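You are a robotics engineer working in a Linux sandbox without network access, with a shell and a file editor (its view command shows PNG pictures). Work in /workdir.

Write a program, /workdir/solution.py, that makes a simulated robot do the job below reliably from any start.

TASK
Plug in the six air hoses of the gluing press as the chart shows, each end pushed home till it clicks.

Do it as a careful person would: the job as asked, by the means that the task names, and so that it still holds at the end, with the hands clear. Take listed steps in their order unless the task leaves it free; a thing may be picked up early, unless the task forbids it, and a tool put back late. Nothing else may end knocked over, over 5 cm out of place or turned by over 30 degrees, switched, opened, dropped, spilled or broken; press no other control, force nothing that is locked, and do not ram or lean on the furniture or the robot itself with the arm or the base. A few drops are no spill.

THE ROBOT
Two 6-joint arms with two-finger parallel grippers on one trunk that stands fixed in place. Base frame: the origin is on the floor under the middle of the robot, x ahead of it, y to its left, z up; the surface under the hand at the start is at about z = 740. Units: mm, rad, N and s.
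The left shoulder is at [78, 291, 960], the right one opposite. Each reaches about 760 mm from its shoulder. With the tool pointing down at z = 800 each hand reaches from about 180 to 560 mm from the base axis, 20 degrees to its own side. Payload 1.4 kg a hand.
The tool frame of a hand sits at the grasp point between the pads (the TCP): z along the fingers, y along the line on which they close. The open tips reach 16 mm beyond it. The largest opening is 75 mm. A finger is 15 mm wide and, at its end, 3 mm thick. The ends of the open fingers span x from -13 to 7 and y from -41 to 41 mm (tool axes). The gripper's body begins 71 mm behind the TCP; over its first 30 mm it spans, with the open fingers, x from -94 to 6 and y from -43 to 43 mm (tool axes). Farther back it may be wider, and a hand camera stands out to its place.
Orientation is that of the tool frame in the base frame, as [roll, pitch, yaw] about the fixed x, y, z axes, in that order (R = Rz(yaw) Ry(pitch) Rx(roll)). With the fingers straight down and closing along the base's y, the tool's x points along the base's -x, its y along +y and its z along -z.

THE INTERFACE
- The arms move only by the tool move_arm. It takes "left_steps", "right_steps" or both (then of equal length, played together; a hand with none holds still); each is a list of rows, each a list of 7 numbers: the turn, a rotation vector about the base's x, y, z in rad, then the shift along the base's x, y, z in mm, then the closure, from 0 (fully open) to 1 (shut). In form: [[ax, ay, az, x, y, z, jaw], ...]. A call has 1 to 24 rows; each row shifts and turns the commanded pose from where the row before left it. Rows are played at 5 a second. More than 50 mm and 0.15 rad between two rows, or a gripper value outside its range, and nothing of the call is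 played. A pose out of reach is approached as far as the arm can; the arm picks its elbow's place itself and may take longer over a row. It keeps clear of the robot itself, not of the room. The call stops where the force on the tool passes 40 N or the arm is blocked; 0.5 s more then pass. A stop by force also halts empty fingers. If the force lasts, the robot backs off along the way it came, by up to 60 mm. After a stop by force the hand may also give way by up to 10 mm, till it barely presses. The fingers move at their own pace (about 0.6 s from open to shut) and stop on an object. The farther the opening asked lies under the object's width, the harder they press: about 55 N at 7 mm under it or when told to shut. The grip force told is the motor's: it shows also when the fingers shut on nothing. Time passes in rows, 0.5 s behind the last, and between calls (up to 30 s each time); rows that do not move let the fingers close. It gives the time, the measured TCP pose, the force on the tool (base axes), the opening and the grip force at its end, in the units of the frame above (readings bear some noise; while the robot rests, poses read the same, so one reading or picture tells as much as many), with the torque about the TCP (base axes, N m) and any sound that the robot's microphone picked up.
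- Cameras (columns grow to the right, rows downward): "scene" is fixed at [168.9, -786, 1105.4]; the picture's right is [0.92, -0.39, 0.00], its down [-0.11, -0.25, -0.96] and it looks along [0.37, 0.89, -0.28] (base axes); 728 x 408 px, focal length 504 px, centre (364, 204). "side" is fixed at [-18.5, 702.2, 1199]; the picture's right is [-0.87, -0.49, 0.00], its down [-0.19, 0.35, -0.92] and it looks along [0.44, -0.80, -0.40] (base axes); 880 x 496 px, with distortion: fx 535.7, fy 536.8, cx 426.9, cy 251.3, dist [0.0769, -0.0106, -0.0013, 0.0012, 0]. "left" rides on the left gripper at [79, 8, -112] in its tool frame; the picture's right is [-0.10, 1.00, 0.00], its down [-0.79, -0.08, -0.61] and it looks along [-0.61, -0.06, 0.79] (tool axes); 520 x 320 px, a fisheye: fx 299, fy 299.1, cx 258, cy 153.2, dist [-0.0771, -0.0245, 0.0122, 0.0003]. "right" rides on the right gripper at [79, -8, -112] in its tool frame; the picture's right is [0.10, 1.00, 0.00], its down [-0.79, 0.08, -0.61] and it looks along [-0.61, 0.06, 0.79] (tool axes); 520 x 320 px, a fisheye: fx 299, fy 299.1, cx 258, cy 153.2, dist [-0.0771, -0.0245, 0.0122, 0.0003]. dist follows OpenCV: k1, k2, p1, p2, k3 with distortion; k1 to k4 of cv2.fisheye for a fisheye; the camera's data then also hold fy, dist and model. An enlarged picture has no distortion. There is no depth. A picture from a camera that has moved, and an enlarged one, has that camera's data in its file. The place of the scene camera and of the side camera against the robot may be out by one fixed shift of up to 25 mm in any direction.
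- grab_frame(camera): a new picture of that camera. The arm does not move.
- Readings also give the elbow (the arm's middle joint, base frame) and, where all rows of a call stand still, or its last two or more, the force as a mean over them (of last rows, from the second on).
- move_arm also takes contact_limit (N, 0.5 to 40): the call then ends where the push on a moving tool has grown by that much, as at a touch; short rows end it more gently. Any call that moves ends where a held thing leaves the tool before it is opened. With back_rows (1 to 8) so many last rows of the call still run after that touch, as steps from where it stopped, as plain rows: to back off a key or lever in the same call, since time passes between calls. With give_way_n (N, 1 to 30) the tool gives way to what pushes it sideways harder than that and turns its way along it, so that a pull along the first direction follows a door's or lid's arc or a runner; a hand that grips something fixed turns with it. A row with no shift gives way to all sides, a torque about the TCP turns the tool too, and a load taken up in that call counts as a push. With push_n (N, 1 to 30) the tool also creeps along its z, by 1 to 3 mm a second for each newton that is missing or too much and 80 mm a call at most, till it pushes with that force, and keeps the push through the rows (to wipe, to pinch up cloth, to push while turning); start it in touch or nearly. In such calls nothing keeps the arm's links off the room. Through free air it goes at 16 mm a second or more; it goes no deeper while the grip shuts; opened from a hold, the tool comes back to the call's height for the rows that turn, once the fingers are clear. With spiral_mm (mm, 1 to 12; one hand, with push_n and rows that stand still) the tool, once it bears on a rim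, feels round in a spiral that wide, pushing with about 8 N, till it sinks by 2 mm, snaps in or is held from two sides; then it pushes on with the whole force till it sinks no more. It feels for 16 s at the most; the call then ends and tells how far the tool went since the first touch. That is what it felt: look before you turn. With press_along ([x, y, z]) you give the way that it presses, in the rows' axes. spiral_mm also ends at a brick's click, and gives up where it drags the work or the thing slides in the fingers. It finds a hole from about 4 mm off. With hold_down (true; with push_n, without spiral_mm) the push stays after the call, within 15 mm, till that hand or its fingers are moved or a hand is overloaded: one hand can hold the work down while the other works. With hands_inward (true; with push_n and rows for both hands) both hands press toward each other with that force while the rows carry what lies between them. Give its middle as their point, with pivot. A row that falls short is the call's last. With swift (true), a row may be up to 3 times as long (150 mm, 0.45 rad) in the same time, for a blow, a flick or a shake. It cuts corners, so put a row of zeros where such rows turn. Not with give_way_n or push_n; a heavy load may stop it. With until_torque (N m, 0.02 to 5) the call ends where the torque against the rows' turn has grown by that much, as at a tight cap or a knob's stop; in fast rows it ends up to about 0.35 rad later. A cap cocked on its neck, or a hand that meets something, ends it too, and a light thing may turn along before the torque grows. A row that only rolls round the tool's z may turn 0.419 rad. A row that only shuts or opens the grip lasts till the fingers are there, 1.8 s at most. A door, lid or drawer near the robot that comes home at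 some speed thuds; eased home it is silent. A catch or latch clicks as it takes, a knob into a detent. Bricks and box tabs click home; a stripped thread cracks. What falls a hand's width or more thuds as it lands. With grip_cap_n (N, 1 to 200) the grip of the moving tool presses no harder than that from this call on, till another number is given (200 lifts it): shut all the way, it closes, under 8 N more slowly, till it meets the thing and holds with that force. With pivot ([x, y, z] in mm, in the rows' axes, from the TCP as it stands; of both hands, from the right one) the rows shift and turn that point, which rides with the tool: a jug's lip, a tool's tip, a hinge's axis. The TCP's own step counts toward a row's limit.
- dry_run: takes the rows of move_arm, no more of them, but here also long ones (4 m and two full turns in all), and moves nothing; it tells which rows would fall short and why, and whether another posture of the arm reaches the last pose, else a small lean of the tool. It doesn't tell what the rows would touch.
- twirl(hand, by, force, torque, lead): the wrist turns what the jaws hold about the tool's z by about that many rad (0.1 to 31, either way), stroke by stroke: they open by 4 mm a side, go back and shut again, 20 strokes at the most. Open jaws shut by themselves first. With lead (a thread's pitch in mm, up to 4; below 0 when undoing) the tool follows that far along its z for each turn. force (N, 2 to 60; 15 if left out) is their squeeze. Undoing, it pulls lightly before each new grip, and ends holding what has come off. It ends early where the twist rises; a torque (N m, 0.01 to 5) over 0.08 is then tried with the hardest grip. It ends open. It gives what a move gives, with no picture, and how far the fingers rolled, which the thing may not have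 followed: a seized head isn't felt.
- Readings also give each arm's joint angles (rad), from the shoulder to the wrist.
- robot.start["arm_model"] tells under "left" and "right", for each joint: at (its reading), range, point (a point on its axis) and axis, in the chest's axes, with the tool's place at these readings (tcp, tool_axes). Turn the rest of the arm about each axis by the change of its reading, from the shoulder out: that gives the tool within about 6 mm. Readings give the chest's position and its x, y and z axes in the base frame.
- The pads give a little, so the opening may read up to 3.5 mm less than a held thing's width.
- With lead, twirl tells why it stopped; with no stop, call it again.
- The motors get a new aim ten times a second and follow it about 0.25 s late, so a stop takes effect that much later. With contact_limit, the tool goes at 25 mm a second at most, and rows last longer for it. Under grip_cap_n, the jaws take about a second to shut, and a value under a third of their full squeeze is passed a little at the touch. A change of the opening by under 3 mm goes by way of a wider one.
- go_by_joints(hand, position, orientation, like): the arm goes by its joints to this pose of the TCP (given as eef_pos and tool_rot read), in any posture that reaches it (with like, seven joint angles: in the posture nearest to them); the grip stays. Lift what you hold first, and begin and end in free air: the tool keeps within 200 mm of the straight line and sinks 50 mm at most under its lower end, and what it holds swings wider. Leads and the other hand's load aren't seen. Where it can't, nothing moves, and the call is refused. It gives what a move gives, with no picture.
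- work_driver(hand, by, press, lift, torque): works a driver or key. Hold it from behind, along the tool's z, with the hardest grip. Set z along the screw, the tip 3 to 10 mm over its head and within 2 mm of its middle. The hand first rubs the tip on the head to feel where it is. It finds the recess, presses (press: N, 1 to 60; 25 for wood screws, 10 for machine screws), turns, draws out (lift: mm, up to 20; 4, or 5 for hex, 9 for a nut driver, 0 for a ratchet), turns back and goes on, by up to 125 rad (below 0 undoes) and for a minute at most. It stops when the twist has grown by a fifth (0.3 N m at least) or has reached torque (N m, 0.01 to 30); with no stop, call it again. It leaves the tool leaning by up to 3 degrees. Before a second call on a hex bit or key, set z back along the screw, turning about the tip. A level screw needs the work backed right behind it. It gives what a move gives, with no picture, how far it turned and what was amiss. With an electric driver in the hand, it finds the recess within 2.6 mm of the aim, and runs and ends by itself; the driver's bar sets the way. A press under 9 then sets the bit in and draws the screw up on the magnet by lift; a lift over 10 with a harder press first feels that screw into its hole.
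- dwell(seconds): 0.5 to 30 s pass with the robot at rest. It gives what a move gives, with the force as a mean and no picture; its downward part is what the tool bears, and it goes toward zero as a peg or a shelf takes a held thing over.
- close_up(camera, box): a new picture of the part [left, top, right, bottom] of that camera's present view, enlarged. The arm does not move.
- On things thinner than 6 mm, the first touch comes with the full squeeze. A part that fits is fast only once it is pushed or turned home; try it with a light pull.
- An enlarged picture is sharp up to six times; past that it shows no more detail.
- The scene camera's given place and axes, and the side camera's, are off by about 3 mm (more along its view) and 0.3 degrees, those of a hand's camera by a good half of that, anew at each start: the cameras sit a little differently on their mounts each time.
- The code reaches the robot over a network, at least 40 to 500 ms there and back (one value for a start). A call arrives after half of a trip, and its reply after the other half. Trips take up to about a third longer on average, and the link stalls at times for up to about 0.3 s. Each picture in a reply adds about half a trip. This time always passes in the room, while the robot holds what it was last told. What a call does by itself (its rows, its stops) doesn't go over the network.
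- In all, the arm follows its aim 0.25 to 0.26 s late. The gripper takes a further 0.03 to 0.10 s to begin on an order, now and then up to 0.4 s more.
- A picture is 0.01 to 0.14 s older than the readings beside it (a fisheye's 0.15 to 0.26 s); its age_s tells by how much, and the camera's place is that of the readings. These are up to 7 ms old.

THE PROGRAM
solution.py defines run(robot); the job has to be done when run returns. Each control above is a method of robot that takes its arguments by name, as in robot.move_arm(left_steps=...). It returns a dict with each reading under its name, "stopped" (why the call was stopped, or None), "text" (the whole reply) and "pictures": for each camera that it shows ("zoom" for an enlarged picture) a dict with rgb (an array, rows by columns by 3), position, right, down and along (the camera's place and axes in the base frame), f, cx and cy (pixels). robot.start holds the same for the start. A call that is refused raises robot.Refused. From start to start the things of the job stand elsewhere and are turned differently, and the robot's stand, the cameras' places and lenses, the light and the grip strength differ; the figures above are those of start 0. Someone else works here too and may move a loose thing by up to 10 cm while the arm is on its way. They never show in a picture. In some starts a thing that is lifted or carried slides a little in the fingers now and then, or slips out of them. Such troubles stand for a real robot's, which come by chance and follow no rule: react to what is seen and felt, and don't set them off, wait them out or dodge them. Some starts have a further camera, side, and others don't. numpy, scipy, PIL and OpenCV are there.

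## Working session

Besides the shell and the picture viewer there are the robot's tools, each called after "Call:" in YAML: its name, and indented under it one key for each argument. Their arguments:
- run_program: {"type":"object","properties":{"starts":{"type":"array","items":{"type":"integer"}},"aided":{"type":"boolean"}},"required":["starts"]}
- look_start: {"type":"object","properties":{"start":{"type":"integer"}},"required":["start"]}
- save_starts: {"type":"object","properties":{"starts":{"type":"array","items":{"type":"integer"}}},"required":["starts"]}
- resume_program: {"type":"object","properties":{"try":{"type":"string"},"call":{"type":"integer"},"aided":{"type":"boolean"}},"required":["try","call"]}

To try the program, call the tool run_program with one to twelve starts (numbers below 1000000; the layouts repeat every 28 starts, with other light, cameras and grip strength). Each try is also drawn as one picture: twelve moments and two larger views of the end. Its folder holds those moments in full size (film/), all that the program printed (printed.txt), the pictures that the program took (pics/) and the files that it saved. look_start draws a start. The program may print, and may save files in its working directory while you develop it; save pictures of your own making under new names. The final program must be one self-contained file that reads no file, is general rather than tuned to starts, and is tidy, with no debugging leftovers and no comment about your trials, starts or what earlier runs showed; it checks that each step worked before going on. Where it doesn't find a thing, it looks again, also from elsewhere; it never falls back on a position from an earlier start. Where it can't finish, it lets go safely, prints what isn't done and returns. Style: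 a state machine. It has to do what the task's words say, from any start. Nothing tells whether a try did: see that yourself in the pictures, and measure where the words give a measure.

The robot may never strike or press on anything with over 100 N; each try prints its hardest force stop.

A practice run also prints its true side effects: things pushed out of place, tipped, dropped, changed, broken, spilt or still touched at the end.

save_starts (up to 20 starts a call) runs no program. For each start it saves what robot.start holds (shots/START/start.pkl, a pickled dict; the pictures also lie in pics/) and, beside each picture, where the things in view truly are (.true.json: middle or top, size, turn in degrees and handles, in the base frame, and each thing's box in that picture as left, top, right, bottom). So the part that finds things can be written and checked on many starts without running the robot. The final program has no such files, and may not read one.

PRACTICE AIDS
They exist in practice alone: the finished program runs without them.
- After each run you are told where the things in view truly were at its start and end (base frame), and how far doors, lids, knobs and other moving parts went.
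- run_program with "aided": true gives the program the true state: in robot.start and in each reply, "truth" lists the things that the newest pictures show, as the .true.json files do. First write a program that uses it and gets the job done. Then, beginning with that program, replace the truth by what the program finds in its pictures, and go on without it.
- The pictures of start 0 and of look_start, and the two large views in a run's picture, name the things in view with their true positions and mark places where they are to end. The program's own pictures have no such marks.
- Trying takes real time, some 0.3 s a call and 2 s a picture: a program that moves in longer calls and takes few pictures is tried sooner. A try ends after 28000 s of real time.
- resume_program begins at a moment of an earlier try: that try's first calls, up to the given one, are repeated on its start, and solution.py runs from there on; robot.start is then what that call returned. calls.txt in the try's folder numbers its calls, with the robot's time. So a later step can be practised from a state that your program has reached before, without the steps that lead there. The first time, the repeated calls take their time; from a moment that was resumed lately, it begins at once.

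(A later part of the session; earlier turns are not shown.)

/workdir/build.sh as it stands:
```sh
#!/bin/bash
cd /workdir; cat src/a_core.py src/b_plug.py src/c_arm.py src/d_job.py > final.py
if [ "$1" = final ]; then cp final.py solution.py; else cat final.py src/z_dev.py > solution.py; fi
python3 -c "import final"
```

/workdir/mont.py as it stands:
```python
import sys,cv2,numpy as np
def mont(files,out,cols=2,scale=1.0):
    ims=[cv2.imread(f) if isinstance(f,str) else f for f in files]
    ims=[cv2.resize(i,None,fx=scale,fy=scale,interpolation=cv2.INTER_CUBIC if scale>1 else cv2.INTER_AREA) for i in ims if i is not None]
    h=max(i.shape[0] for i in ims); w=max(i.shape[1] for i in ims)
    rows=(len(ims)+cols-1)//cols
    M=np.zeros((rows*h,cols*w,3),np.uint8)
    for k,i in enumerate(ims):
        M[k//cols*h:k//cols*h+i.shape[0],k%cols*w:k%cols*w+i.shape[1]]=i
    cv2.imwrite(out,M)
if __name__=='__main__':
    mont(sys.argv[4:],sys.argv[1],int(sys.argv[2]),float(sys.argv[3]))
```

```bash
cd /workdir && cat src/c_arm.py src/z_dev.py seq.py recs.py
```

```text
class Survey:
    """A Kalman filter for the press's place and for the errors of the arms' joint readings."""
    SLOTS = {"left": slice(3, 9), "right": slice(9, 15)}
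    WOBBLE = np.diag([.005, .007, .005, 1.2, 1.2, 1.2]) ** 2

    def __init__(self):
        droop = [0, .003, .006, .024, 0, 0]
        self.mean = np.r_[532.0, -5.0, 0.0, droop, droop]
        self.cover = np.diag(np.r_[20, 22, .03, 2 * [.015, .01, .012, .025, .03, .045]]) ** 2

    def press(self, mean=None):
        mean = self.mean if mean is None else mean
        return pose(turn(mean[2] * Z), [mean[0], mean[1], BENCH_Z])

    def tool(self, hand, mean=None):
        mean = self.mean if mean is None else mean
        return inv(self.press(mean)) @ hand.chain.forward(hand.angles + mean[self.SLOTS[hand.name]])[0] @ hand.slack

    def locate(self, hand, picture):
        """Gives the picture its true camera pose and learns from it; False if the press doesn't show."""
        def camera(mean):
            return self.tool(hand, mean) @ hand.mount

        picture.frame = camera(self.mean)
        slope = np.stack([step_to(picture.frame, camera(self.mean + d)) / 1e-4 for d in 1e-4 * np.eye(15)], -1)
        spread = slope @ self.cover @ slope.T + self.WOBBLE
        sighting = sight_press(picture, 2 * spread)
        if sighting is None:
            return False
        step, noise = sighting
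        about_labels = np.r_[Y, np.cross(Y, picture.frame[:3, 3] - [0, 0, 52])]
        weight = inv(spread + noise + 0.015 ** 2 * np.outer(about_labels, about_labels))
        gain = self.cover @ slope.T @ weight
        self.mean, self.cover = self.mean + gain @ step, self.cover - gain @ slope @ self.cover
        picture.frame = nudge(picture.frame, spread @ weight @ step)
        return True


# One finger in the tool frame, from its gripping face outwards, and the bulk of the hand behind the fingers.
FINGER = np.array([(6, 0, 16), (6, 3, 16), (-8, 0, 13), (-8, 4, 13), (-42, 0, -19), (-42, 8, -19), (-67, 0, -35),
                   (-67, 8, -35), (-94, 0, -42), (-94, 8, -42), (6, 0, -65), (6, 29, -60)], float)
BULK = np.array([(x, y, z) for x, z in ((-94, -71), (6, -71), (95, -100)) for y in (-43, 43)], float)
WIDE, NARROW, SHUT = 75.0, 26.0, 0.0


def finger_points(gap):
    return [(FINGER + gap / 2 * Y) * [1, side, 1] for side in (1, -1)]


def clears_press(tool):
    """Whether the hand, a little open, is clear of the press at this pose."""
    x, _, z = apply(tool, np.concatenate([*finger_points(NARROW), BULK])).T
    return bool(np.all(x < np.where(z < 84, -4, 18)))


class Hand:
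    """One arm with its gripper and camera. Poses are true ones, in the press frame."""

    def __init__(self, robot, name, survey):
        self.robot, self.name, self.survey = robot, name, survey
        self.side = 1 if name == "left" else -1
        self.chain = Chain(robot.start["arm_model"][name], np.array(robot.start["chest position"], float))
        self.jaw, self.offset = 0.0, np.eye(4)
        self.take(robot.start)
        self.view = Picture(robot.start["pictures"][name])
        self.mount = inv(self.told) @ self.view.told

    def take(self, reply):
        def reading(key):
            return np.array(reply[f"{self.name}_{key}"], float)

        self.told = pose(Rotation.from_euler("xyz", reading("tool_rot")).as_matrix(), reading("eef_pos"))
        self.angles = reading("joint angles")[Chain.USED]
        self.slack = inv(self.chain.forward(self.angles)[0]) @ self.told
        self.gap, self.force = float(reading("finger_gap")), reading("wrist_force")
        self.stopped, self.heard = reply.get("stopped"), str(reply.get("heard", ""))

    @property
    def tool(self):
        return self.survey.tool(self) @ self.offset

    def can_reach(self, goal):
        return clears_press(goal) and self.chain.solve(self.survey.press() @ goal, Chain.READY)[1]

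    def reading_for(self, goal):
        """What the tool's pose will read when it is truly at the goal."""
        errors = self.survey.mean[Survey.SLOTS[self.name]]
        goal = self.survey.press() @ goal @ inv(self.slack @ self.offset)
        angles, _ = self.chain.solve(goal, self.angles + errors)
        return self.chain.forward(angles - errors)[0] @ inv(self.chain.forward(angles)[0]) @ goal @ self.slack

    def play(self, steps, **options):
        """Plays steps of turn and shift (base axes); False if they were cut short."""
        rows = [[*map(float, step), self.jaw] for step in steps]
        for first in range(0, len(rows), 24):
            self.take(self.robot.move_arm(**{self.name + "_steps": rows[first:first + 24]}, **options))
            if self.stopped:
                return False
        return True

    def go(self, *goals, pace=35.0, **options):
        steps, at = [], self.told
        for goal in map(self.reading_for, goals):
            step, at = step_to(at, goal), goal
            count = int(max(np.linalg.norm(step[:3]) / 0.13, np.linalg.norm(step[3:]) / pace)) + 1
            steps += [step / count] * count
        return self.play(steps, **options)

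    def settle(self, goal):
        """Makes up for the arm's lag, till the tool is within 2 mm of a near pose."""
        for _ in range(2):
            if np.abs(goal - self.tool)[:3, 3].max() > 2:
                self.go(goal)

    def travel(self, goal, height, pace=35.0):
        """Goes up to a height, across, and down to the goal; the hand turns by way of facing forward."""
        ends = [pose(frame[:3, :3], np.r_[frame[:2, 3], max(frame[2, 3], height)]) for frame in (self.tool, goal)]
        turned = heading_of(ends[1]) - heading_of(ends[0])
        halfway = pose(turn(turned / 2 * Z) @ ends[0][:3, :3], (ends[0][:3, 3] + ends[1][:3, 3]) / 2)
        return self.go(ends[0], *([halfway] if abs(turned) > 2 else []), ends[1], goal, pace=pace)

    def touch_down(self, lowest):
        """Lowers the tool till it meets something, at most to that height."""
        self.play([np.r_[0, 0, 0, 0, 0, -2.0]] * int((self.tool[2, 3] - lowest) / 2), contact_limit=7)

    def set_gap(self, gap):
        """The opening that the fingers take with the next move."""
        self.jaw = 1 - gap / WIDE

    def grip(self, gap):
        self.set_gap(gap)
        self.play([np.zeros(6)])

    def rest(self, seconds):
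        self.take(self.robot.dwell(seconds=seconds))

    def look(self):
        self.rest(0.5)
        picture = Picture(self.robot.grab_frame(camera=self.name)["pictures"][self.name])
        picture.sighted = self.survey.locate(self, picture)
        if picture.sighted:
            self.offset = inv(self.survey.tool(self)) @ picture.frame @ inv(self.mount)
        picture.bench = bench_colour(picture)
        self.view = self.prepare(picture, picture.bench)
        return picture

    def zoom(self, point, half):
        """An enlarged picture of the last view, reaching `half` mm round a point."""
        size = np.array(self.view.rgb.shape[1::-1])
        half = min(half * self.view.focal[0] / np.linalg.norm(point - self.view.frame[:3, 3]), size[1] / 2)
        centre = np.clip(self.view.pixels(point), half, size - half)
        reply = self.robot.close_up(camera=self.name, box=[int(v) for v in np.r_[centre - half, centre + half]])
        return self.prepare(Picture(reply["pictures"]["zoom"]), self.view.bench)

    def prepare(self, picture, bench):
        """Gives a picture its camera's pose, its colour layers, and a mask of what the fingers leave free."""
        picture.frame = self.tool @ self.mount
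        picture.layers = colour_layers(picture.rgb, bench)
        picture.free = np.ones(picture.rgb.shape[:2], np.float32)
        for finger in finger_points(self.gap):
            outline = cv2.convexHull(picture.pixels(finger, self.mount).astype(np.int32))
            cv2.fillConvexPoly(picture.free, outline, 0)
        return picture


# ---------------- development hooks
import pickle, time, functools
np.set_printoptions(precision=1,suppress=True,linewidth=220)
_LOG=open('log.txt','w'); _REC=[]; _S=dict(n=0,t=0,truth=None,state='',job=None,pic=None)
def note(*a): print(*a,file=_LOG,flush=True)
def deg(s): return np.r_[np.degrees(s[:3]),s[3:]]
def short(f): return '(%.1f %.1f %.1f h%.0f p%.0f)'%(*f[:3,3],np.degrees(heading_of(f)),np.degrees(np.arcsin(np.clip(f[2,0],-1,1))))
def truths(colour):
    out=[]
    for t in _S['truth'] or []:
        if t['name']==colour+' hose plug':
            h=np.radians(t['yaw']+90); out.append('[%.0f %.0f %.0f h%.0f t%.0f]'%(*(np.array(t['centre'])-[536,-10,740]+[8.5*np.cos(h),8.5*np.sin(h),0]),t['yaw']+90,t['tilt']))
    return ' '.join(out)
class Proxy:
    def __init__(s,r): s.r=r; s.start=r.start; s.Refused=r.Refused
    def __getattr__(s,k):
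        def call(**kw):
            out=getattr(s.r,k)(**kw); _S['n']+=1; _S['t']=out.get('time_s',_S['t'])
            if out.get('pictures'): _S['truth']=out.get('truth')
            return out
        return call
def wrap(owner,name,after):
    f=getattr(owner,name) if not isinstance(owner,dict) else owner[name]
    @functools.wraps(f)
    def g(*a,**k):
        r=f(*a,**k); after(r,*a,**k); return r
    if isinstance(owner,dict): owner[name]=g
    else: setattr(owner,name,g)
def _play(r,h,steps,**o):
    note('   %d %.0fs %s %d'%(_S['n'],_S['t'],h.name[0],len(steps)),deg(np.sum(steps,0)) if len(steps) else '','at',h.tool[:3,3],'F',h.force,'gap',h.gap,h.heard,(h.stopped or '')[:90])
wrap(Hand,'play',_play)
def _prep(r,h,p,b):
    p.n=_S['n']; j=_S['job']
    _REC.append(dict(kind='pic',n=p.n,hand=h.name,zoom=p.fisheye is None,frame=p.frame,tool=h.tool,gap=h.gap,bench=b,truth=_S['truth'],state=_S['state'],port=j.port,sighted=getattr(p,'sighted',None),mount=h.mount,press=h.survey.press()))
    if p.fisheye is not None: note('  look',p.n,h.name,'sighted',p.sighted,'offset',deg(step_to(np.eye(4),h.offset)))
wrap(Hand,'prepare',_prep)
def _fit(r,p,c,f,s,*a,**k):
    _REC.append(dict(kind='fit',n=p.n,colour=c,prior=f,spread=s,fit=tuple(r),state=_S['state']))
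    if p.fisheye is None: note('  fit',p.n,c,short(f),'->',short(r.frame),(np.array(r[1:])*100).round().astype(int),truths(c))
wrap(globals(),'fit_plug',_fit)
wrap(globals(),'find_plugs',lambda r,p,c:(r or _S['state']!='get_bearings') and note('  found',p.n,c,*map(short,r),truths(c)))
wrap(globals(),'clutter',lambda r,p,c,f:note('  clutter',[int(v) for v in r.values()]))
def _run(self):
    _S['job']=self; state=self.get_bearings
    try:
        while state:
            _S['state']=state.__name__; note('%s %s %s try %d t=%.0f n=%d'%(state.__name__.upper(),self.port,CHART.get(self.port),self.attempts[self.port],_S['t'],_S['n']),short(self.spot) if state.__name__=='relay' else (self.grasp.hold.along,round(self.grasp.lean,1),round(self.grasp.flip),short(self.plug),self.landing) if state.__name__=='hover' else '')
            state=state()
            if _S['t']>LIMIT: note('TIME'); break
    finally:
        pickle.dump(_REC,open('rec.pkl','wb')); note('END open',self.open_ports,dict(self.attempts))
Job.run=_run
LIMIT=1400
def run(robot):
    Job(Proxy(robot)).run()
import sys,re
for d in sys.argv[1:]:
    print('==',d); line=''
    for l in open(d+'/log.txt'):
        m=re.match(r'([A-Z_]+) (.*) (\w+) try (\d+) t=(\d+) n=(\d+)',l)
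        if m:
            st=m[1]
            if st=='CHOOSE_END': 
                if line and (not line.endswith('plan hover pick_up carry line_up push*') or '-v' in sys.argv): print(line)
                line=''; continue
            if not line: line=f'{m[2]} {m[3]} #{m[4]} t{m[5]} n{m[6]}:'
            line+=' '+st.lower()
        elif 'snap' in l and l.startswith('   '): line+='*'
        elif 'stopped' in l and 'changed by as much' not in l: line+='!'
        elif l.startswith(('END','TIME')): print(line,'\n',l.strip()[:110])
import pickle,glob,json,re,os,cv2,numpy as np,importlib,sys
from final import *
from mont import mont
np.set_printoptions(precision=1,suppress=True,linewidth=200)
def load(d):
    R=pickle.load(open(d+'/rec.pkl','rb')); files=sorted((f for f in glob.glob(d+'/pics/*.png') if not os.path.basename(f).startswith('000_') and not re.search('scene|side',os.path.basename(f))),key=lambda f:int(os.path.basename(f).split('_')[0]))
    P=[r for r in R if r['kind']=='pic']
    for r,f in zip(P,files): r['file']=f
    if len(P)!=len(files): print('count',d,len(P),len(files))
    return {r['n']:r for r in P if 'file' in r},[r for r in R if r['kind']=='fit']
def picture(r):
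    j=json.load(open(r['file'][:-3]+'json')); j['rgb']=cv2.imread(r['file'])[:,:,::-1]
    p=Picture(j); h=Hand.__new__(Hand); h.gap=r['gap']; h.mount=r['mount']; h.offset=np.eye(4)
    h.survey=type('S',(),dict(tool=lambda s,h:r['tool']))(); p.bench=r['bench']
    return h.prepare(p,r['bench'])
def true_plugs(r,colour):
    out=[]
    for t in r['truth'] or []:
        if t['name']==colour+' hose plug':
            f=pose(turn(np.radians(t['yaw']+90)*Z)@turn(np.radians(90-t['tilt'])*Y),np.array(t['centre'])-[536,-10,740]); out.append(f@pose(position=8.5*X))
    return out
def tile(p,frame,size=200,half=30,text='',gain=1.3,draw=True):
    c=p.pixels(apply(frame,MIDDLE)); sc=p.focal[0]/np.linalg.norm(frame[:3,3]-p.frame[:3,3]); k=size/(2*half*sc)
    M=np.float32([[k,0,size/2-k*c[0]],[0,k,size/2-k*c[1]]])
    src=np.clip(p.rgb[:,:,::-1]*gain,0,255).astype(np.uint8)
    if k<.7: src=cv2.GaussianBlur(src,None,.4/k)
    im=cv2.warpAffine(src,M,(size,size),flags=cv2.INTER_CUBIC)
    if draw:
        for u in (p.pixels(apply(frame,plug_outline(frame,p.frame[:3,3])[0]))-c)*k+size/2: cv2.circle(im,(int(u[0]*16),int(u[1]*16)),10,(255,0,255),-1,cv2.LINE_AA,4)
    for i,t in enumerate(text.split('\n')): cv2.putText(im,t,(2,11+12*i),0,0.38,(0,255,255))
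    return im
def view(r,scale=1,text=''):
    im=cv2.imread(r['file']); im=np.clip(im*min(2,125/np.median(im)),0,255).astype(np.uint8)[::-1,::-1].copy()
    cv2.putText(im,f"{r['n']} {r['state']} {r['port']} {text}",(2,14),0,.5,(0,255,255)); return cv2.resize(im,None,fx=scale,fy=scale,interpolation=cv2.INTER_AREA)
```

```bash
cd /workdir && ./build.sh && timeout 500 python3 mock.py 1 | tail -3; nproc
```

```text
t 466 []
2
```

Call:
run_program:
  starts: [58,61,63,68,76,78,79,74]
  aided: true

```text
start 58: the program ran to its end; ended at 721 s after 514 calls; force stops 0; side effects: none; picture: runs/014_start58/film.png
truly, at the start (base frame, mm): yellow air hose middle [256.0, 344.0, 743.0]; yellow hose plug middle [381.0, 299.0, 747.0], turned -120.0 degrees; yellow hose plug middle [354.0, 262.0, 747.0], turned -120.0 degrees; blue air hose middle [300.0, 246.0, 743.0]; blue hose plug middle [424.0, 204.0, 747.0], turned -120.0 degrees; blue hose plug middle [395.0, 158.0, 747.0], turned -122.0 degrees; green air hose middle [352.0, 53.0, 743.0]; green hose plug middle [481.0, 69.0, 747.0], turned -95.0 degrees; green hose plug middle [477.0, 15.0, 747.0], turned -95.0 degrees; black air hose middle [344.0, -105.0, 743.0]; black hose plug middle [456.0, -39.0, 747.0], turned -71.0 degrees; black hose plug middle [473.0, -90.0, 747.0], turned -71.0 degrees; red air hose middle [328.0, -211.0, 744.0]; red hose plug middle [434.0, -174.0, 747.0], turned -62.0 degrees; red hose plug middle [460.0, -222.0, 747.0], turned -62.0 degrees; white air hose middle [265.0, -220.0, 743.0]
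truly, at the end (base frame, mm): yellow air hose middle [426.0, -183.0, 765.0]; yellow hose plug middle [526.0, -305.0, 772.0], turned -90.0 degrees; yellow hose plug middle [526.0, -67.0, 772.0], turned -90.0 degrees; blue air hose middle [401.0, 119.0, 752.0]; blue hose plug middle [526.0, 162.0, 772.0], turned -90.0 degrees; blue hose plug middle [526.0, 85.0, 772.0], turned -90.0 degrees; green air hose middle [421.0, 145.0, 756.0]; green hose plug middle [525.0, 285.0, 772.0], turned -90.0 degrees; green hose plug middle [526.0, 9.0, 772.0], turned -90.0 degrees; black air hose middle [401.0, -145.0, 753.0]; black hose plug middle [526.0, -105.0, 772.0], turned -90.0 degrees; black hose plug middle [526.0, -182.0, 772.0], turned -90.0 degrees; red air hose middle [432.0, 164.0, 762.0]; red hose plug middle [526.0, 245.0, 772.0], turned -89.0 degrees; red hose plug middle [526.0, 47.0, 772.0], turned -89.0 degrees; white air hose middle [413.0, -146.0, 757.0]

start 61: the program ran to its end; ended at 661 s after 498 calls; force stops 0; side effects: none; picture: runs/014_start61/film.png
truly, at the start (base frame, mm): yellow air hose middle [306.0, 308.0, 743.0]; yellow hose plug middle [437.0, 309.0, 747.0], turned -101.0 degrees; yellow hose plug middle [426.0, 256.0, 747.0], turned -101.0 degrees; blue air hose middle [269.0, 149.0, 743.0]; blue hose plug middle [400.0, 157.0, 747.0], turned -99.0 degrees; blue hose plug middle [392.0, 103.0, 747.0], turned -99.0 degrees; green air hose middle [358.0, 59.0, 743.0]; green hose plug middle [483.0, 104.0, 747.0], turned -87.0 degrees; green hose plug middle [486.0, 50.0, 747.0], turned -87.0 degrees; black air hose middle [329.0, -83.0, 743.0]; black hose plug middle [439.0, -14.0, 747.0], turned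 -70.0 degrees; black hose plug middle [458.0, -64.0, 747.0], turned -70.0 degrees; red air hose middle [348.0, -189.0, 744.0]; red hose plug middle [456.0, -125.0, 747.0], turned -71.0 degrees; red hose plug middle [481.0, -172.0, 747.0], turned -77.0 degrees; white air hose middle [321.0, -237.0, 744.0]
truly, at the end (base frame, mm): yellow air hose middle [424.0, -183.0, 766.0]; yellow hose plug middle [526.0, -305.0, 772.0], turned -90.0 degrees; yellow hose plug middle [526.0, -67.0, 772.0], turned -90.0 degrees; blue air hose middle [400.0, 124.0, 753.0]; blue hose plug middle [526.0, 162.0, 772.0], turned -90.0 degrees; blue hose plug middle [526.0, 85.0, 772.0], turned -90.0 degrees; green air hose middle [421.0, 145.0, 756.0]; green hose plug middle [526.0, 285.0, 772.0], turned -90.0 degrees; green hose plug middle [526.0, 9.0, 772.0], turned -90.0 degrees; black air hose middle [401.0, -146.0, 753.0]; black hose plug middle [526.0, -105.0, 772.0], turned -90.0 degrees; black hose plug middle [526.0, -182.0, 772.0], turned -90.0 degrees; red air hose middle [425.0, 144.0, 762.0]; red hose plug middle [525.0, 245.0, 772.0], turned 90.0 degrees; red hose plug middle [525.0, 47.0, 772.0], turned 90.0 degrees; white air hose middle [413.0, -148.0, 757.0]

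start 63: the program crashed; ended at 675 s after 443 calls; force stops 0; side effects: yellow hose b is still touched; picture: runs/014_start63/film.png
truly, at the start (base frame, mm): yellow air hose middle [320.0, 199.0, 745.0]; yellow hose plug middle [412.0, 290.0, 747.0], turned -57.0 degrees; yellow hose plug middle [444.0, 246.0, 747.0], turned -57.0 degrees; blue air hose middle [359.0, 237.0, 743.0]; blue hose plug middle [483.0, 193.0, 747.0], turned -121.0 degrees; blue hose plug middle [454.0, 147.0, 747.0], turned -121.0 degrees; green air hose middle [294.0, 32.0, 743.0]; green hose plug middle [424.0, 44.0, 747.0], turned -97.0 degrees; green hose plug middle [418.0, -9.0, 747.0], turned -97.0 degrees; black air hose middle [354.0, -58.0, 743.0]; black hose plug middle [480.0, -12.0, 747.0], turned -90.0 degrees; black hose plug middle [479.0, -66.0, 747.0], turned -90.0 degrees; red air hose middle [290.0, -168.0, 743.0]; red hose plug middle [418.0, -148.0, 747.0], turned -93.0 degrees; red hose plug middle [415.0, -202.0, 747.0], turned -93.0 degrees; white air hose middle [355.0, -262.0, 743.0]
truly, at the end (base frame, mm): yellow air hose middle [358.0, -124.0, 751.0]; yellow hose plug middle [404.0, -41.0, 747.0], turned -66.0 degrees; yellow hose plug middle [496.0, -65.0, 769.0], turned -90.0 degrees; blue air hose middle [402.0, 131.0, 752.0]; blue hose plug middle [526.0, 162.0, 772.0], turned -90.0 degrees; blue hose plug middle [526.0, 85.0, 772.0], turned -90.0 degrees; green air hose middle [421.0, 147.0, 757.0]; green hose plug middle [526.0, 285.0, 772.0], turned -90.0 degrees; green hose plug middle [526.0, 9.0, 772.0], turned -90.0 degrees; black air hose middle [402.0, -158.0, 753.0]; black hose plug middle [526.0, -105.0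, 772.0], turned -90.0 degrees; black hose plug middle [526.0, -182.0, 772.0], turned -90.0 degrees; red air hose middle [427.0, 146.0, 758.0]; red hose plug middle [526.0, 47.0, 772.0], turned -90.0 degrees; red hose plug middle [526.0, 245.0, 772.0], turned -89.0 degrees; white air hose middle [413.0, -147.0, 757.0]
Traceback (most recent call last):
  File "solution.py", line 1068, in run
    Job(Proxy(robot)).run()
    ~~~~~~~~~~~~~~~~~~~~~^^
  File "solution.py", line 1061, in _run
    state=state()
  File "solution.py", line 936, in line_up
    fit = fit_plug(hand.zoom(apply(expected, MIDDLE), 22), self.colour, expected, [.25, .08, .02, 1.5, 1.5, 2])
  File "solution.py", line 1039, in g
    r=f(*a,**k); after(r,*a,**k); return r
  File "solution.py", line 387, in fit_plug
    on_sleeve, on_brass = read(soft_paint, sleeve)[..., 0].mean(1), read(soft_paint, brass)[..., 1].mean(1)
                                                                    ~~~~^^^^^^^^^^^^^^^^^^^
  File "solution.py", line 383, in read
    return cv2.remap(layer, (picture.pixels(placed) - corner).astype(np.float32), None, cv2.INTER_LINEAR)
           ~~~~~~~~~^^^^^^^^^^^^^^^^^^^^^^^^^^^^^^^^^^^^^^^^^^^^^^^^^^^^^^^^^^^^^^^^^^^^^^^^^^^^^^^^^^^^^
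cv2.error: OpenCV(4.12.0) /io/opencv/modules/imgproc/src/imgwarp.cpp:1703: error: (-215:Assertion failed) !_map1.empty() in function 'remap'

start 68: the program ran to its end; ended at 1241 s after 865 calls; force stops 0; side effects: none; picture: runs/014_start68/film.png
truly, at the start (base frame, mm): yellow air hose middle [305.0, 351.0, 743.0]; yellow hose plug middle [433.0, 322.0, 747.0], turned -115.0 degrees; yellow hose plug middle [410.0, 273.0, 747.0], turned -115.0 degrees; blue air hose middle [259.0, 208.0, 743.0]; blue hose plug middle [381.0, 162.0, 747.0], turned -123.0 degrees; blue hose plug middle [352.0, 117.0, 747.0], turned -123.0 degrees; green air hose middle [365.0, 139.0, 745.0]; green hose plug middle [491.0, 152.0, 747.0], turned -93.0 degrees; green hose plug middle [488.0, 98.0, 747.0], turned -93.0 degrees; black air hose middle [337.0, 20.0, 743.0]; black hose plug middle [464.0, 51.0, 747.0], turned -88.0 degrees; black hose plug middle [466.0, -3.0, 747.0], turned -88.0 degrees; red air hose middle [351.0, -151.0, 743.0]; red hose plug middle [476.0, -188.0, 747.0], turned -118.0 degrees; red hose plug middle [451.0, -235.0, 747.0], turned -118.0 degrees; white air hose middle [308.0, -337.0, 743.0]
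truly, at the end (base frame, mm): yellow air hose middle [417.0, -178.0, 757.0]; yellow hose plug middle [526.0, -67.0, 772.0], turned -90.0 degrees; yellow hose plug middle [526.0, -305.0, 772.0], turned -90.0 degrees; blue air hose middle [401.0, 118.0, 752.0]; blue hose plug middle [526.0, 162.0, 772.0], turned -90.0 degrees; blue hose plug middle [526.0, 85.0, 772.0], turned -90.0 degrees; green air hose middle [434.0, 149.0, 764.0]; green hose plug middle [525.0, 285.0, 772.0], turned 90.0 degrees; green hose plug middle [526.0, 9.0, 772.0], turned -91.0 degrees; black air hose middle [415.0, -146.0, 767.0]; black hose plug middle [526.0, -105.0, 772.0], turned -90.0 degrees; black hose plug middle [524.0, -182.0, 772.0], turned -90.0 degrees; red air hose middle [452.0, 164.0, 761.0]; red hose plug middle [526.0, 47.0, 772.0], turned -90.0 degrees; red hose plug middle [526.0, 245.0, 772.0], turned -89.0 degrees; white air hose middle [447.0, -157.0, 772.0]

start 76: the program ran to its end; ended at 1406 s after 955 calls; force stops 0; side effects: green hose is still touched; picture: runs/014_start76/film.png
truly, at the start (base frame, mm): yellow air hose middle [356.0, 327.0, 744.0]; yellow hose plug middle [479.0, 371.0, 747.0], turned -81.0 degrees; yellow hose plug middle [487.0, 317.0, 747.0], turned -83.0 degrees; blue air hose middle [311.0, 251.0, 744.0]; blue hose plug middle [434.0, 216.0, 747.0], turned -119.0 degrees; blue hose plug middle [415.0, 167.0, 747.0], turned -118.0 degrees; green air hose middle [327.0, 89.0, 743.0]; green hose plug middle [456.0, 69.0, 747.0], turned -111.0 degrees; green hose plug middle [437.0, 19.0, 747.0], turned -111.0 degrees; black air hose middle [334.0, -25.0, 743.0]; black hose plug middle [458.0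, -67.0, 747.0], turned -120.0 degrees; black hose plug middle [430.0, -113.0, 747.0], turned -120.0 degrees; red air hose middle [259.0, -178.0, 743.0]; red hose plug middle [386.0, -155.0, 747.0], turned -92.0 degrees; red hose plug middle [386.0, -210.0, 747.0], turned -92.0 degrees; white air hose middle [344.0, -207.0, 743.0]
truly, at the end (base frame, mm): yellow air hose middle [361.0, -107.0, 763.0]; yellow hose plug middle [324.0, -2.0, 750.0], turned 158.0 degrees; yellow hose plug middle [526.0, -67.0, 772.0], turned -90.0 degrees; blue air hose middle [401.0, 119.0, 756.0]; blue hose plug middle [525.0, 162.0, 772.0], turned -90.0 degrees; blue hose plug middle [525.0, 85.0, 772.0], turned -90.0 degrees; green air hose middle [308.0, 426.0, 871.0]; green hose plug middle [316.0, 399.0, 758.0], turned -80.0 degrees; green hose plug middle [299.0, 426.0, 760.0], turned -88.0 degrees; black air hose middle [400.0, -147.0, 756.0]; black hose plug middle [526.0, -105.0, 772.0], turned -90.0 degrees; black hose plug middle [526.0, -182.0, 772.0], turned -90.0 degrees; red air hose middle [431.0, 134.0, 759.0]; red hose plug middle [526.0, 47.0, 772.0], turned -90.0 degrees; red hose plug middle [526.0, 245.0, 772.0], turned -89.0 degrees; white air hose middle [412.0, -147.0, 759.0]

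start 78: the program ran to its end; ended at 1401 s after 1218 calls; force stops 0; side effects: yellow hose a is still touched; picture: runs/014_start78/film.png
truly, at the start (base frame, mm): yellow air hose middle [266.0, 296.0, 743.0]; yellow hose plug middle [391.0, 334.0, 747.0], turned -85.0 degrees; yellow hose plug middle [396.0, 280.0, 747.0], turned -85.0 degrees; blue air hose middle [266.0, 138.0, 743.0]; blue hose plug middle [396.0, 157.0, 747.0], turned -94.0 degrees; blue hose plug middle [392.0, 103.0, 747.0], turned -94.0 degrees; green air hose middle [354.0, 79.0, 743.0]; green hose plug middle [485.0, 104.0, 747.0], turned -121.0 degrees; green hose plug middle [458.0, 57.0, 747.0], turned -121.0 degrees; black air hose middle [368.0, -26.0, 743.0]; black hose plug middle [496.0, -4.0, 747.0], turned -92.0 degrees; black hose plug middle [495.0, -58.0, 747.0], turned -92.0 degrees; red air hose middle [359.0, -122.0, 743.0]; red hose plug middle [489.0, -127.0, 747.0], turned -104.0 degrees; red hose plug middle [476.0, -180.0, 747.0], turned -104.0 degrees; white air hose middle [318.0, -298.0, 743.0]
truly, at the end (base frame, mm): yellow air hose middle [413.0, -176.0, 771.0]; yellow hose plug middle [494.0, -305.0, 776.0], turned -98.0 degrees; yellow hose plug middle [526.0, -67.0, 772.0], turned -90.0 degrees; blue air hose middle [400.0, 123.0, 753.0]; blue hose plug middle [525.0, 162.0, 772.0], turned -89.0 degrees; blue hose plug middle [526.0, 85.0, 772.0], turned -90.0 degrees; green air hose middle [428.0, 134.0, 756.0]; green hose plug middle [525.0, 285.0, 772.0], turned -90.0 degrees; green hose plug middle [526.0, 9.0, 772.0], turned -90.0 degrees; black air hose middle [401.0, -142.0, 752.0]; black hose plug middle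 [526.0, -105.0, 772.0], turned -90.0 degrees; black hose plug middle [526.0, -182.0, 772.0], turned -90.0 degrees; red air hose middle [424.0, 144.0, 761.0]; red hose plug middle [526.0, 47.0, 772.0], turned -90.0 degrees; red hose plug middle [525.0, 245.0, 772.0], turned -89.0 degrees; white air hose middle [412.0, -148.0, 757.0]

start 79: the program crashed; ended at 682 s after 480 calls; force stops 0; side effects: yellow hose a is still touched; yellow hose is still touched; picture: runs/014_start79/film.png
truly, at the start (base frame, mm): yellow air hose middle [274.0, 159.0, 744.0]; yellow hose plug middle [390.0, 226.0, 747.0], turned -71.0 degrees; yellow hose plug middle [401.0, 172.0, 747.0], turned -70.0 degrees; blue air hose middle [339.0, 146.0, 747.0]; blue hose plug middle [470.0, 170.0, 747.0], turned -97.0 degrees; blue hose plug middle [459.0, 116.0, 747.0], turned -98.0 degrees; green air hose middle [345.0, 111.0, 743.0]; green hose plug middle [464.0, 59.0, 747.0], turned -124.0 degrees; green hose plug middle [434.0, 14.0, 747.0], turned -123.0 degrees; black air hose middle [300.0, -65.0, 743.0]; black hose plug middle [427.0, -37.0, 747.0], turned -90.0 degrees; black hose plug middle [428.0, -91.0, 747.0], turned -90.0 degrees; red air hose middle [277.0, -244.0, 745.0]; red hose plug middle [385.0, -169.0, 747.0], turned -65.0 degrees; red hose plug middle [402.0, -219.0, 747.0], turned -65.0 degrees; white air hose middle [337.0, -274.0, 743.0]
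truly, at the end (base frame, mm): yellow air hose middle [332.0, 55.0, 988.0]; yellow hose plug middle [379.0, 32.0, 1204.0], turned -90.0 degrees; yellow hose plug middle [341.0, 38.0, 760.0], turned 96.0 degrees; blue air hose middle [402.0, 125.0, 756.0]; blue hose plug middle [526.0, 162.0, 772.0], turned -90.0 degrees; blue hose plug middle [526.0, 85.0, 772.0], turned -91.0 degrees; green air hose middle [422.0, 149.0, 757.0]; green hose plug middle [526.0, 285.0, 772.0], turned -89.0 degrees; green hose plug middle [526.0, 9.0, 772.0], turned -90.0 degrees; black air hose middle [432.0, -79.0, 768.0]; black hose plug middle [525.0, -105.0, 772.0], turned -90.0 degrees; black hose plug middle [526.0, -182.0, 772.0], turned -92.0 degrees; red air hose middle [391.0, 4.0, 754.0]; red hose plug middle [526.0, 47.0, 772.0], turned 91.0 degrees; red hose plug middle [376.0, -26.0, 753.0], turned 75.0 degrees; white air hose middle [401.0, -66.0, 762.0]
Traceback (most recent call last):
  File "solution.py", line 1068, in run
    Job(Proxy(robot)).run()
    ~~~~~~~~~~~~~~~~~~~~~^^
  File "solution.py", line 1061, in _run
    state=state()
  File "solution.py", line 934, in line_up
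    hand.look()
    ~~~~~~~~~^^
  File "solution.py", line 625, in look
    picture.bench = bench_colour(picture)
                    ~~~~~~~~~~~~^^^^^^^^^
  File "solution.py", line 276, in bench_colour
    seen = seen[seen.mean(1) > 0.7 * np.percentile(seen.mean(1), 75)]
                                     ~~~~~~~~~~~~~^^^^^^^^^^^^^^^^^^
IndexError: index -1 is out of bounds for axis 0 with size 0

start 74: the program ran to its end; ended at 1001 s after 806 calls; force stops 0; side effects: none; picture: runs/014_start74/film.png
truly, at the start (base frame, mm): yellow air hose middle [271.0, 357.0, 744.0]; yellow hose plug middle [391.0, 304.0, 747.0], turned -126.0 degrees; yellow hose plug middle [359.0, 260.0, 747.0], turned -126.0 degrees; blue air hose middle [370.0, 245.0, 743.0]; blue hose plug middle [492.0, 199.0, 747.0], turned -123.0 degrees; blue hose plug middle [463.0, 153.0, 747.0], turned -123.0 degrees; green air hose middle [332.0, 0.0, 743.0]; green hose plug middle [436.0, 79.0, 747.0], turned -65.0 degrees; green hose plug middle [459.0, 30.0, 747.0], turned -65.0 degrees; black air hose middle [323.0, -84.0, 743.0]; black hose plug middle [442.0, -31.0, 747.0], turned -78.0 degrees; black hose plug middle [453.0, -83.0, 747.0], turned -78.0 degrees; red air hose middle [307.0, -205.0, 743.0]; red hose plug middle [433.0, -172.0, 747.0], turned -87.0 degrees; red hose plug middle [436.0, -226.0, 747.0], turned -87.0 degrees; white air hose middle [318.0, -338.0, 743.0]
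truly, at the end (base frame, mm): yellow air hose middle [447.0, -195.0, 767.0]; yellow hose plug middle [526.0, -67.0, 772.0], turned -90.0 degrees; yellow hose plug middle [526.0, -305.0, 772.0], turned 92.0 degrees; blue air hose middle [404.0, 146.0, 752.0]; blue hose plug middle [526.0, 162.0, 772.0], turned -90.0 degrees; blue hose plug middle [526.0, 85.0, 772.0], turned -90.0 degrees; green air hose middle [421.0, 147.0, 755.0]; green hose plug middle [526.0, 285.0, 772.0], turned -90.0 degrees; green hose plug middle [526.0, 9.0, 772.0], turned -91.0 degrees; black air hose middle [406.0, -156.0, 760.0]; black hose plug middle [525.0, -105.0, 772.0], turned -90.0 degrees; black hose plug middle [525.0, -182.0, 772.0], turned -90.0 degrees; red air hose middle [413.0, 150.0, 758.0]; red hose plug middle [526.0, 245.0, 772.0], turned -90.0 degrees; red hose plug middle [526.0, 47.0, 772.0], turned -91.0 degrees; white air hose middle [413.0, -152.0, 760.0]
```

```bash
cd /workdir && python3 seq.py runs/014_start{58,61,63,68,76,78,79,74} | cut -c1-260
```

```text
== runs/014_start58
None None #0 t0 n0: get_bearings
valve 3 green #1 t121 n80: find_plug plan plan_relay hover pick_up relay let_go
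left clamp open green #1 t267 n199: find_plug plan plan_relay hover pick_up relay let_go
valve 4 white #1 t333 n250: find_plug plan plan_relay hover pick_up relay let_go
valve 2 red #1 t442 n336: find_plug plan hover pick_up draw_clear carry line_up push*
valve 5 yellow #1 t563 n410: find_plug plan hover pick_up draw_clear carry line_up push*
right clamp shut yellow #1 t692 n488: inspect finish 
 END open [] {'vacuum in': 1, 'valve 6': 1, 'valve 3': 2, 'valve 1': 1, 'regulator out': 1, 'left clamp open': 
== runs/014_start61
None None #0 t0 n0: get_bearings
valve 3 green #1 t116 n76: find_plug plan plan_relay hover pick_up relay let_go
valve 1 blue #1 t182 n135: find_plug plan plan_relay hover pick_up relay let_go
valve 2 red #1 t393 n316: find_plug plan hover pick_up draw_clear carry line_up push*
valve 5 yellow #1 t508 n389: find_plug plan hover pick_up draw_clear carry line_up push*
right clamp shut yellow #1 t635 n472: inspect finish 
 END open [] {'vacuum in': 1, 'valve 6': 1, 'valve 3': 2, 'valve 1': 2, 'regulator out': 1, 'left clamp open': 
== runs/014_start63
None None #0 t0 n0: get_bearings
valve 2 red #1 t398 n279: find_plug plan plan_relay hover pick_up relay let_go
valve 2 red #2 t428 n301: find_plug plan hover pick_up draw_clear carry line_up push*
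valve 5 yellow #1 t556 n379: find_plug plan plan_relay hover pick_up relay let_go
valve 5 yellow #2 t607 n414: find_plug plan hover pick_up draw_clear carry line_up 
 END open ['valve 5', 'right clamp shut'] {'vacuum in': 1, 'valve 6': 1, 'valve 3': 1, 'valve 1': 1, 'regulator
== runs/014_start68
None None #0 t0 n0: get_bearings
left clamp open green #1 t263 n180: find_plug plan plan_relay hover pick_up relay let_go
left clamp open green #2 t296 n203: find_plug plan hover
left clamp open green #3 t309 n215: find_plug plan hover pick_up carry line_up push line_up push line_up push line_up take_anew relay let_go
left clamp open green #4 t413 n303: find_plug plan plan_relay hover
left clamp open green #5 t428 n316: find_plug plan plan_relay hover
left clamp open green #6 t444 n329: find_plug plan plan_relay hover pick_up relay let_go
valve 2 red #1 t565 n415: find_plug plan hover pick_up draw_clear relay let_go
valve 2 red #2 t618 n444: find_plug plan hover pick_up draw_clear carry line_up push*
valve 5 yellow #1 t745 n520: find_plug plan plan_relay hover pick_up relay let_go
valve 5 yellow #2 t777 n544: find_plug plan hover pick_up draw_clear carry line_up push*
right clamp shut yellow #1 t862 n585: find_plug plan plan_relay hover pick_up relay let_go
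left clamp open green #7 t982 n672: inspect
valve 4 white #2 t1007 n697: find_plug plan plan_relay hover pick_up relay let_go
valve 4 white #3 t1042 n717: find_plug plan plan_relay hover pick_up relay let_go
valve 4 white #4 t1075 n740: find_plug plan plan_relay hover pick_up relay let_go
valve 4 white #5 t1131 n784: find_plug plan plan_relay hover pick_up relay let_go
valve 4 white #6 t1211 n839: inspect finish 
 END open [] {'vacuum in': 1, 'valve 6': 1, 'valve 3': 1, 'valve 1': 1, 'regulator out': 1, 'left clamp open': 
== runs/014_start76
None None #0 t0 n0: get_bearings
left clamp open green #1 t261 n175: find_plug plan plan_relay hover pick_up relay let_go
valve 4 white #1 t332 n225: find_plug plan plan_relay hover pick_up relay let_go
valve 4 white #2 t366 n248: find_plug plan plan_relay hover pick_up relay let_go
valve 2 red #1 t478 n334: find_plug plan plan_relay hover pick_up relay let_go
valve 2 red #2 t508 n355: find_plug plan hover pick_up draw_clear carry line_up push*
valve 5 yellow #1 t641 n432: find_plug plan hover pick_up draw_clear carry line_up push*
right clamp shut yellow #1 t733 n479: find_plug plan plan_relay hover pick_up relay let_go
right clamp shut yellow #2 t769 n503: find_plug plan plan_relay hover pick_up relay let_go
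right clamp shut yellow #3 t806 n528: find_plug plan plan_relay hover pick_up relay let_go
right clamp shut yellow #4 t847 n559: find_plug plan hover
right clamp shut yellow #5 t863 n570: find_plug plan hover
right clamp shut yellow #6 t876 n581: find_plug plan hover pick_up
right clamp shut yellow #7 t907 n600: find_plug plan hover
right clamp shut yellow #8 t920 n611: find_plug plan hover
right clamp shut yellow #9 t932 n621: find_plug plan hover pick_up
right clamp shut yellow #10 t962 n639: find_plug plan hover
right clamp shut yellow #11 t975 n650: find_plug plan hover
right clamp shut yellow #12 t987 n660: find_plug plan hover pick_up
right clamp shut yellow #12 t1018 n679: inspect
valve 3 green #2 t1044 n704: find_plug plan plan_relay hover
valve 3 green #3 t1125 n760: find_plug plan plan_relay hover pick_up relay let_go
valve 3 green #4 t1173 n789: find_plug plan plan_relay hover
valve 3 green #5 t1198 n806: find_plug plan plan_relay hover pick_up relay let_go
valve 3 green #6 t1255 n846: find_plug plan plan_relay hover pick_up
left clamp open green #3 t1292 n872: find_plug plan plan_relay hover pick_up
left clamp open green #4 t1322 n894: find_plug plan plan_relay hover
left clamp open green #5 t1345 n914: find_plug plan plan_relay hover
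left clamp open green #6 t1360 n926: find_plug plan plan_relay hover pick_up relay let_go
valve 3 green #7 t1397 n950: find_plug 
 TIME
valve 3 green #7 t1397 n950: find_plug 
 END open ['right clamp shut', 'valve 3', 'left clamp open'] {'vacuum in': 1, 'valve 6': 1, 'valve 3': 7, 'valv
== runs/014_start78
None None #0 t0 n0: get_bearings
left clamp open green #1 t231 n183: find_plug plan hover pick_up carry line_up push line_up push*
valve 2 red #1 t367 n303: find_plug plan hover pick_up draw_clear carry line_up push*
left clamp shut red #1 t438 n343: find_plug plan plan_relay hover pick_up relay let_go
valve 5 yellow #1 t507 n397: find_plug plan hover pick_up draw_clear carry line_up push*
right clamp shut yellow #1 t586 n442: find_plug plan hover pick_up carry line_up take_anew relay let_go
right clamp shut yellow #2 t628 n473: find_plug plan hover pick_up carry line_up take_anew relay let_go
right clamp shut yellow #3 t662 n499: find_plug plan hover pick_up carry line_up take_anew relay let_go
right clamp shut yellow #4 t697 n527: find_plug plan hover pick_up carry line_up push line_up push line_up push line_up take_anew relay let_go
right clamp shut yellow #5 t787 n616: find_plug plan hover pick_up carry line_up push line_up push line_up push line_up take_anew relay let_go
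right clamp shut yellow #6 t880 n707: find_plug plan hover pick_up carry line_up push line_up push line_up push line_up take_anew relay let_go
right clamp shut yellow #7 t973 n798: find_plug plan hover pick_up carry line_up push line_up push line_up push line_up take_anew relay let_go
right clamp shut yellow #8 t1067 n890: find_plug plan hover pick_up carry line_up push line_up push line_up push line_up take_anew relay let_go
right clamp shut yellow #9 t1160 n981: find_plug plan hover pick_up carry line_up push line_up push line_up push line_up take_anew relay let_go
right clamp shut yellow #10 t1250 n1070: find_plug plan hover pick_up carry line_up push line_up push line_up push line_up take_anew relay let_go
right clamp shut yellow #11 t1342 n1160: find_plug plan hover pick_up carry line_up push line_up push 
 TIME
right clamp shut yellow #11 t1342 n1160: find_plug plan hover pick_up carry line_up push line_up push 
 END open ['right clamp shut'] {'vacuum in': 1, 'valve 6': 1, 'valve 3': 1, 'valve 1': 1, 'regulator out': 1, '
== runs/014_start79
None None #0 t0 n0: get_bearings
left clamp open green #1 t245 n180: find_plug plan plan_relay hover pick_up relay let_go
valve 2 red #1 t398 n297: find_plug plan hover pick_up draw_clear carry line_up push*
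left clamp shut red #1 t476 n340: find_plug plan plan_relay hover
left clamp shut red #2 t520 n372: find_plug plan plan_relay hover
left clamp shut red #3 t534 n383: find_plug plan plan_relay hover pick_up
left clamp shut red #4 t555 n399: find_plug plan plan_relay hover pick_up relay let_go
left clamp shut red #5 t585 n420: find_plug plan plan_relay hover
left clamp shut red #6 t596 n431: find_plug plan plan_relay hover pick_up relay let_go
valve 5 yellow #1 t627 n452: find_plug plan hover pick_up draw_clear carry line_up 
 END open ['left clamp shut', 'valve 5', 'right clamp shut'] {'vacuum in': 1, 'valve 6': 1, 'valve 3': 1, 'valv
== runs/014_start74
None None #0 t0 n0: get_bearings
valve 3 green #1 t114 n77: find_plug plan plan_relay hover pick_up relay let_go
valve 2 red #1 t365 n292: find_plug plan hover pick_up draw_clear relay let_go
valve 2 red #2 t412 n321: find_plug plan hover
valve 2 red #3 t424 n333: find_plug plan hover pick_up draw_clear carry line_up push line_up push line_up push line_up take_anew relay let_go
valve 2 red #4 t550 n430: find_plug plan plan_relay hover pick_up relay let_go
valve 2 red #5 t580 n455: find_plug plan plan_relay hover pick_up relay let_go
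valve 2 red #6 t604 n476: find_plug plan hover pick_up carry line_up push line_up push line_up push line_up take_anew relay let_go
left clamp shut red #1 t696 n566: find_plug plan plan_relay hover pick_up relay let_go
left clamp shut red #2 t726 n590: find_plug plan plan_relay hover
left clamp shut red #3 t736 n602: find_plug plan plan_relay hover pick_up relay let_go
valve 5 yellow #1 t796 n654: find_plug plan hover pick_up draw_clear carry line_up push*
right clamp shut yellow #1 t876 n699: find_plug plan hover pick_up carry line_up push line_up push*
valve 2 red #7 t974 n780: inspect finish 
 END open [] {'vacuum in': 1, 'valve 6': 1, 'valve 3': 2, 'valve 1': 1, 'regulator out': 1, 'left clamp open': 
```

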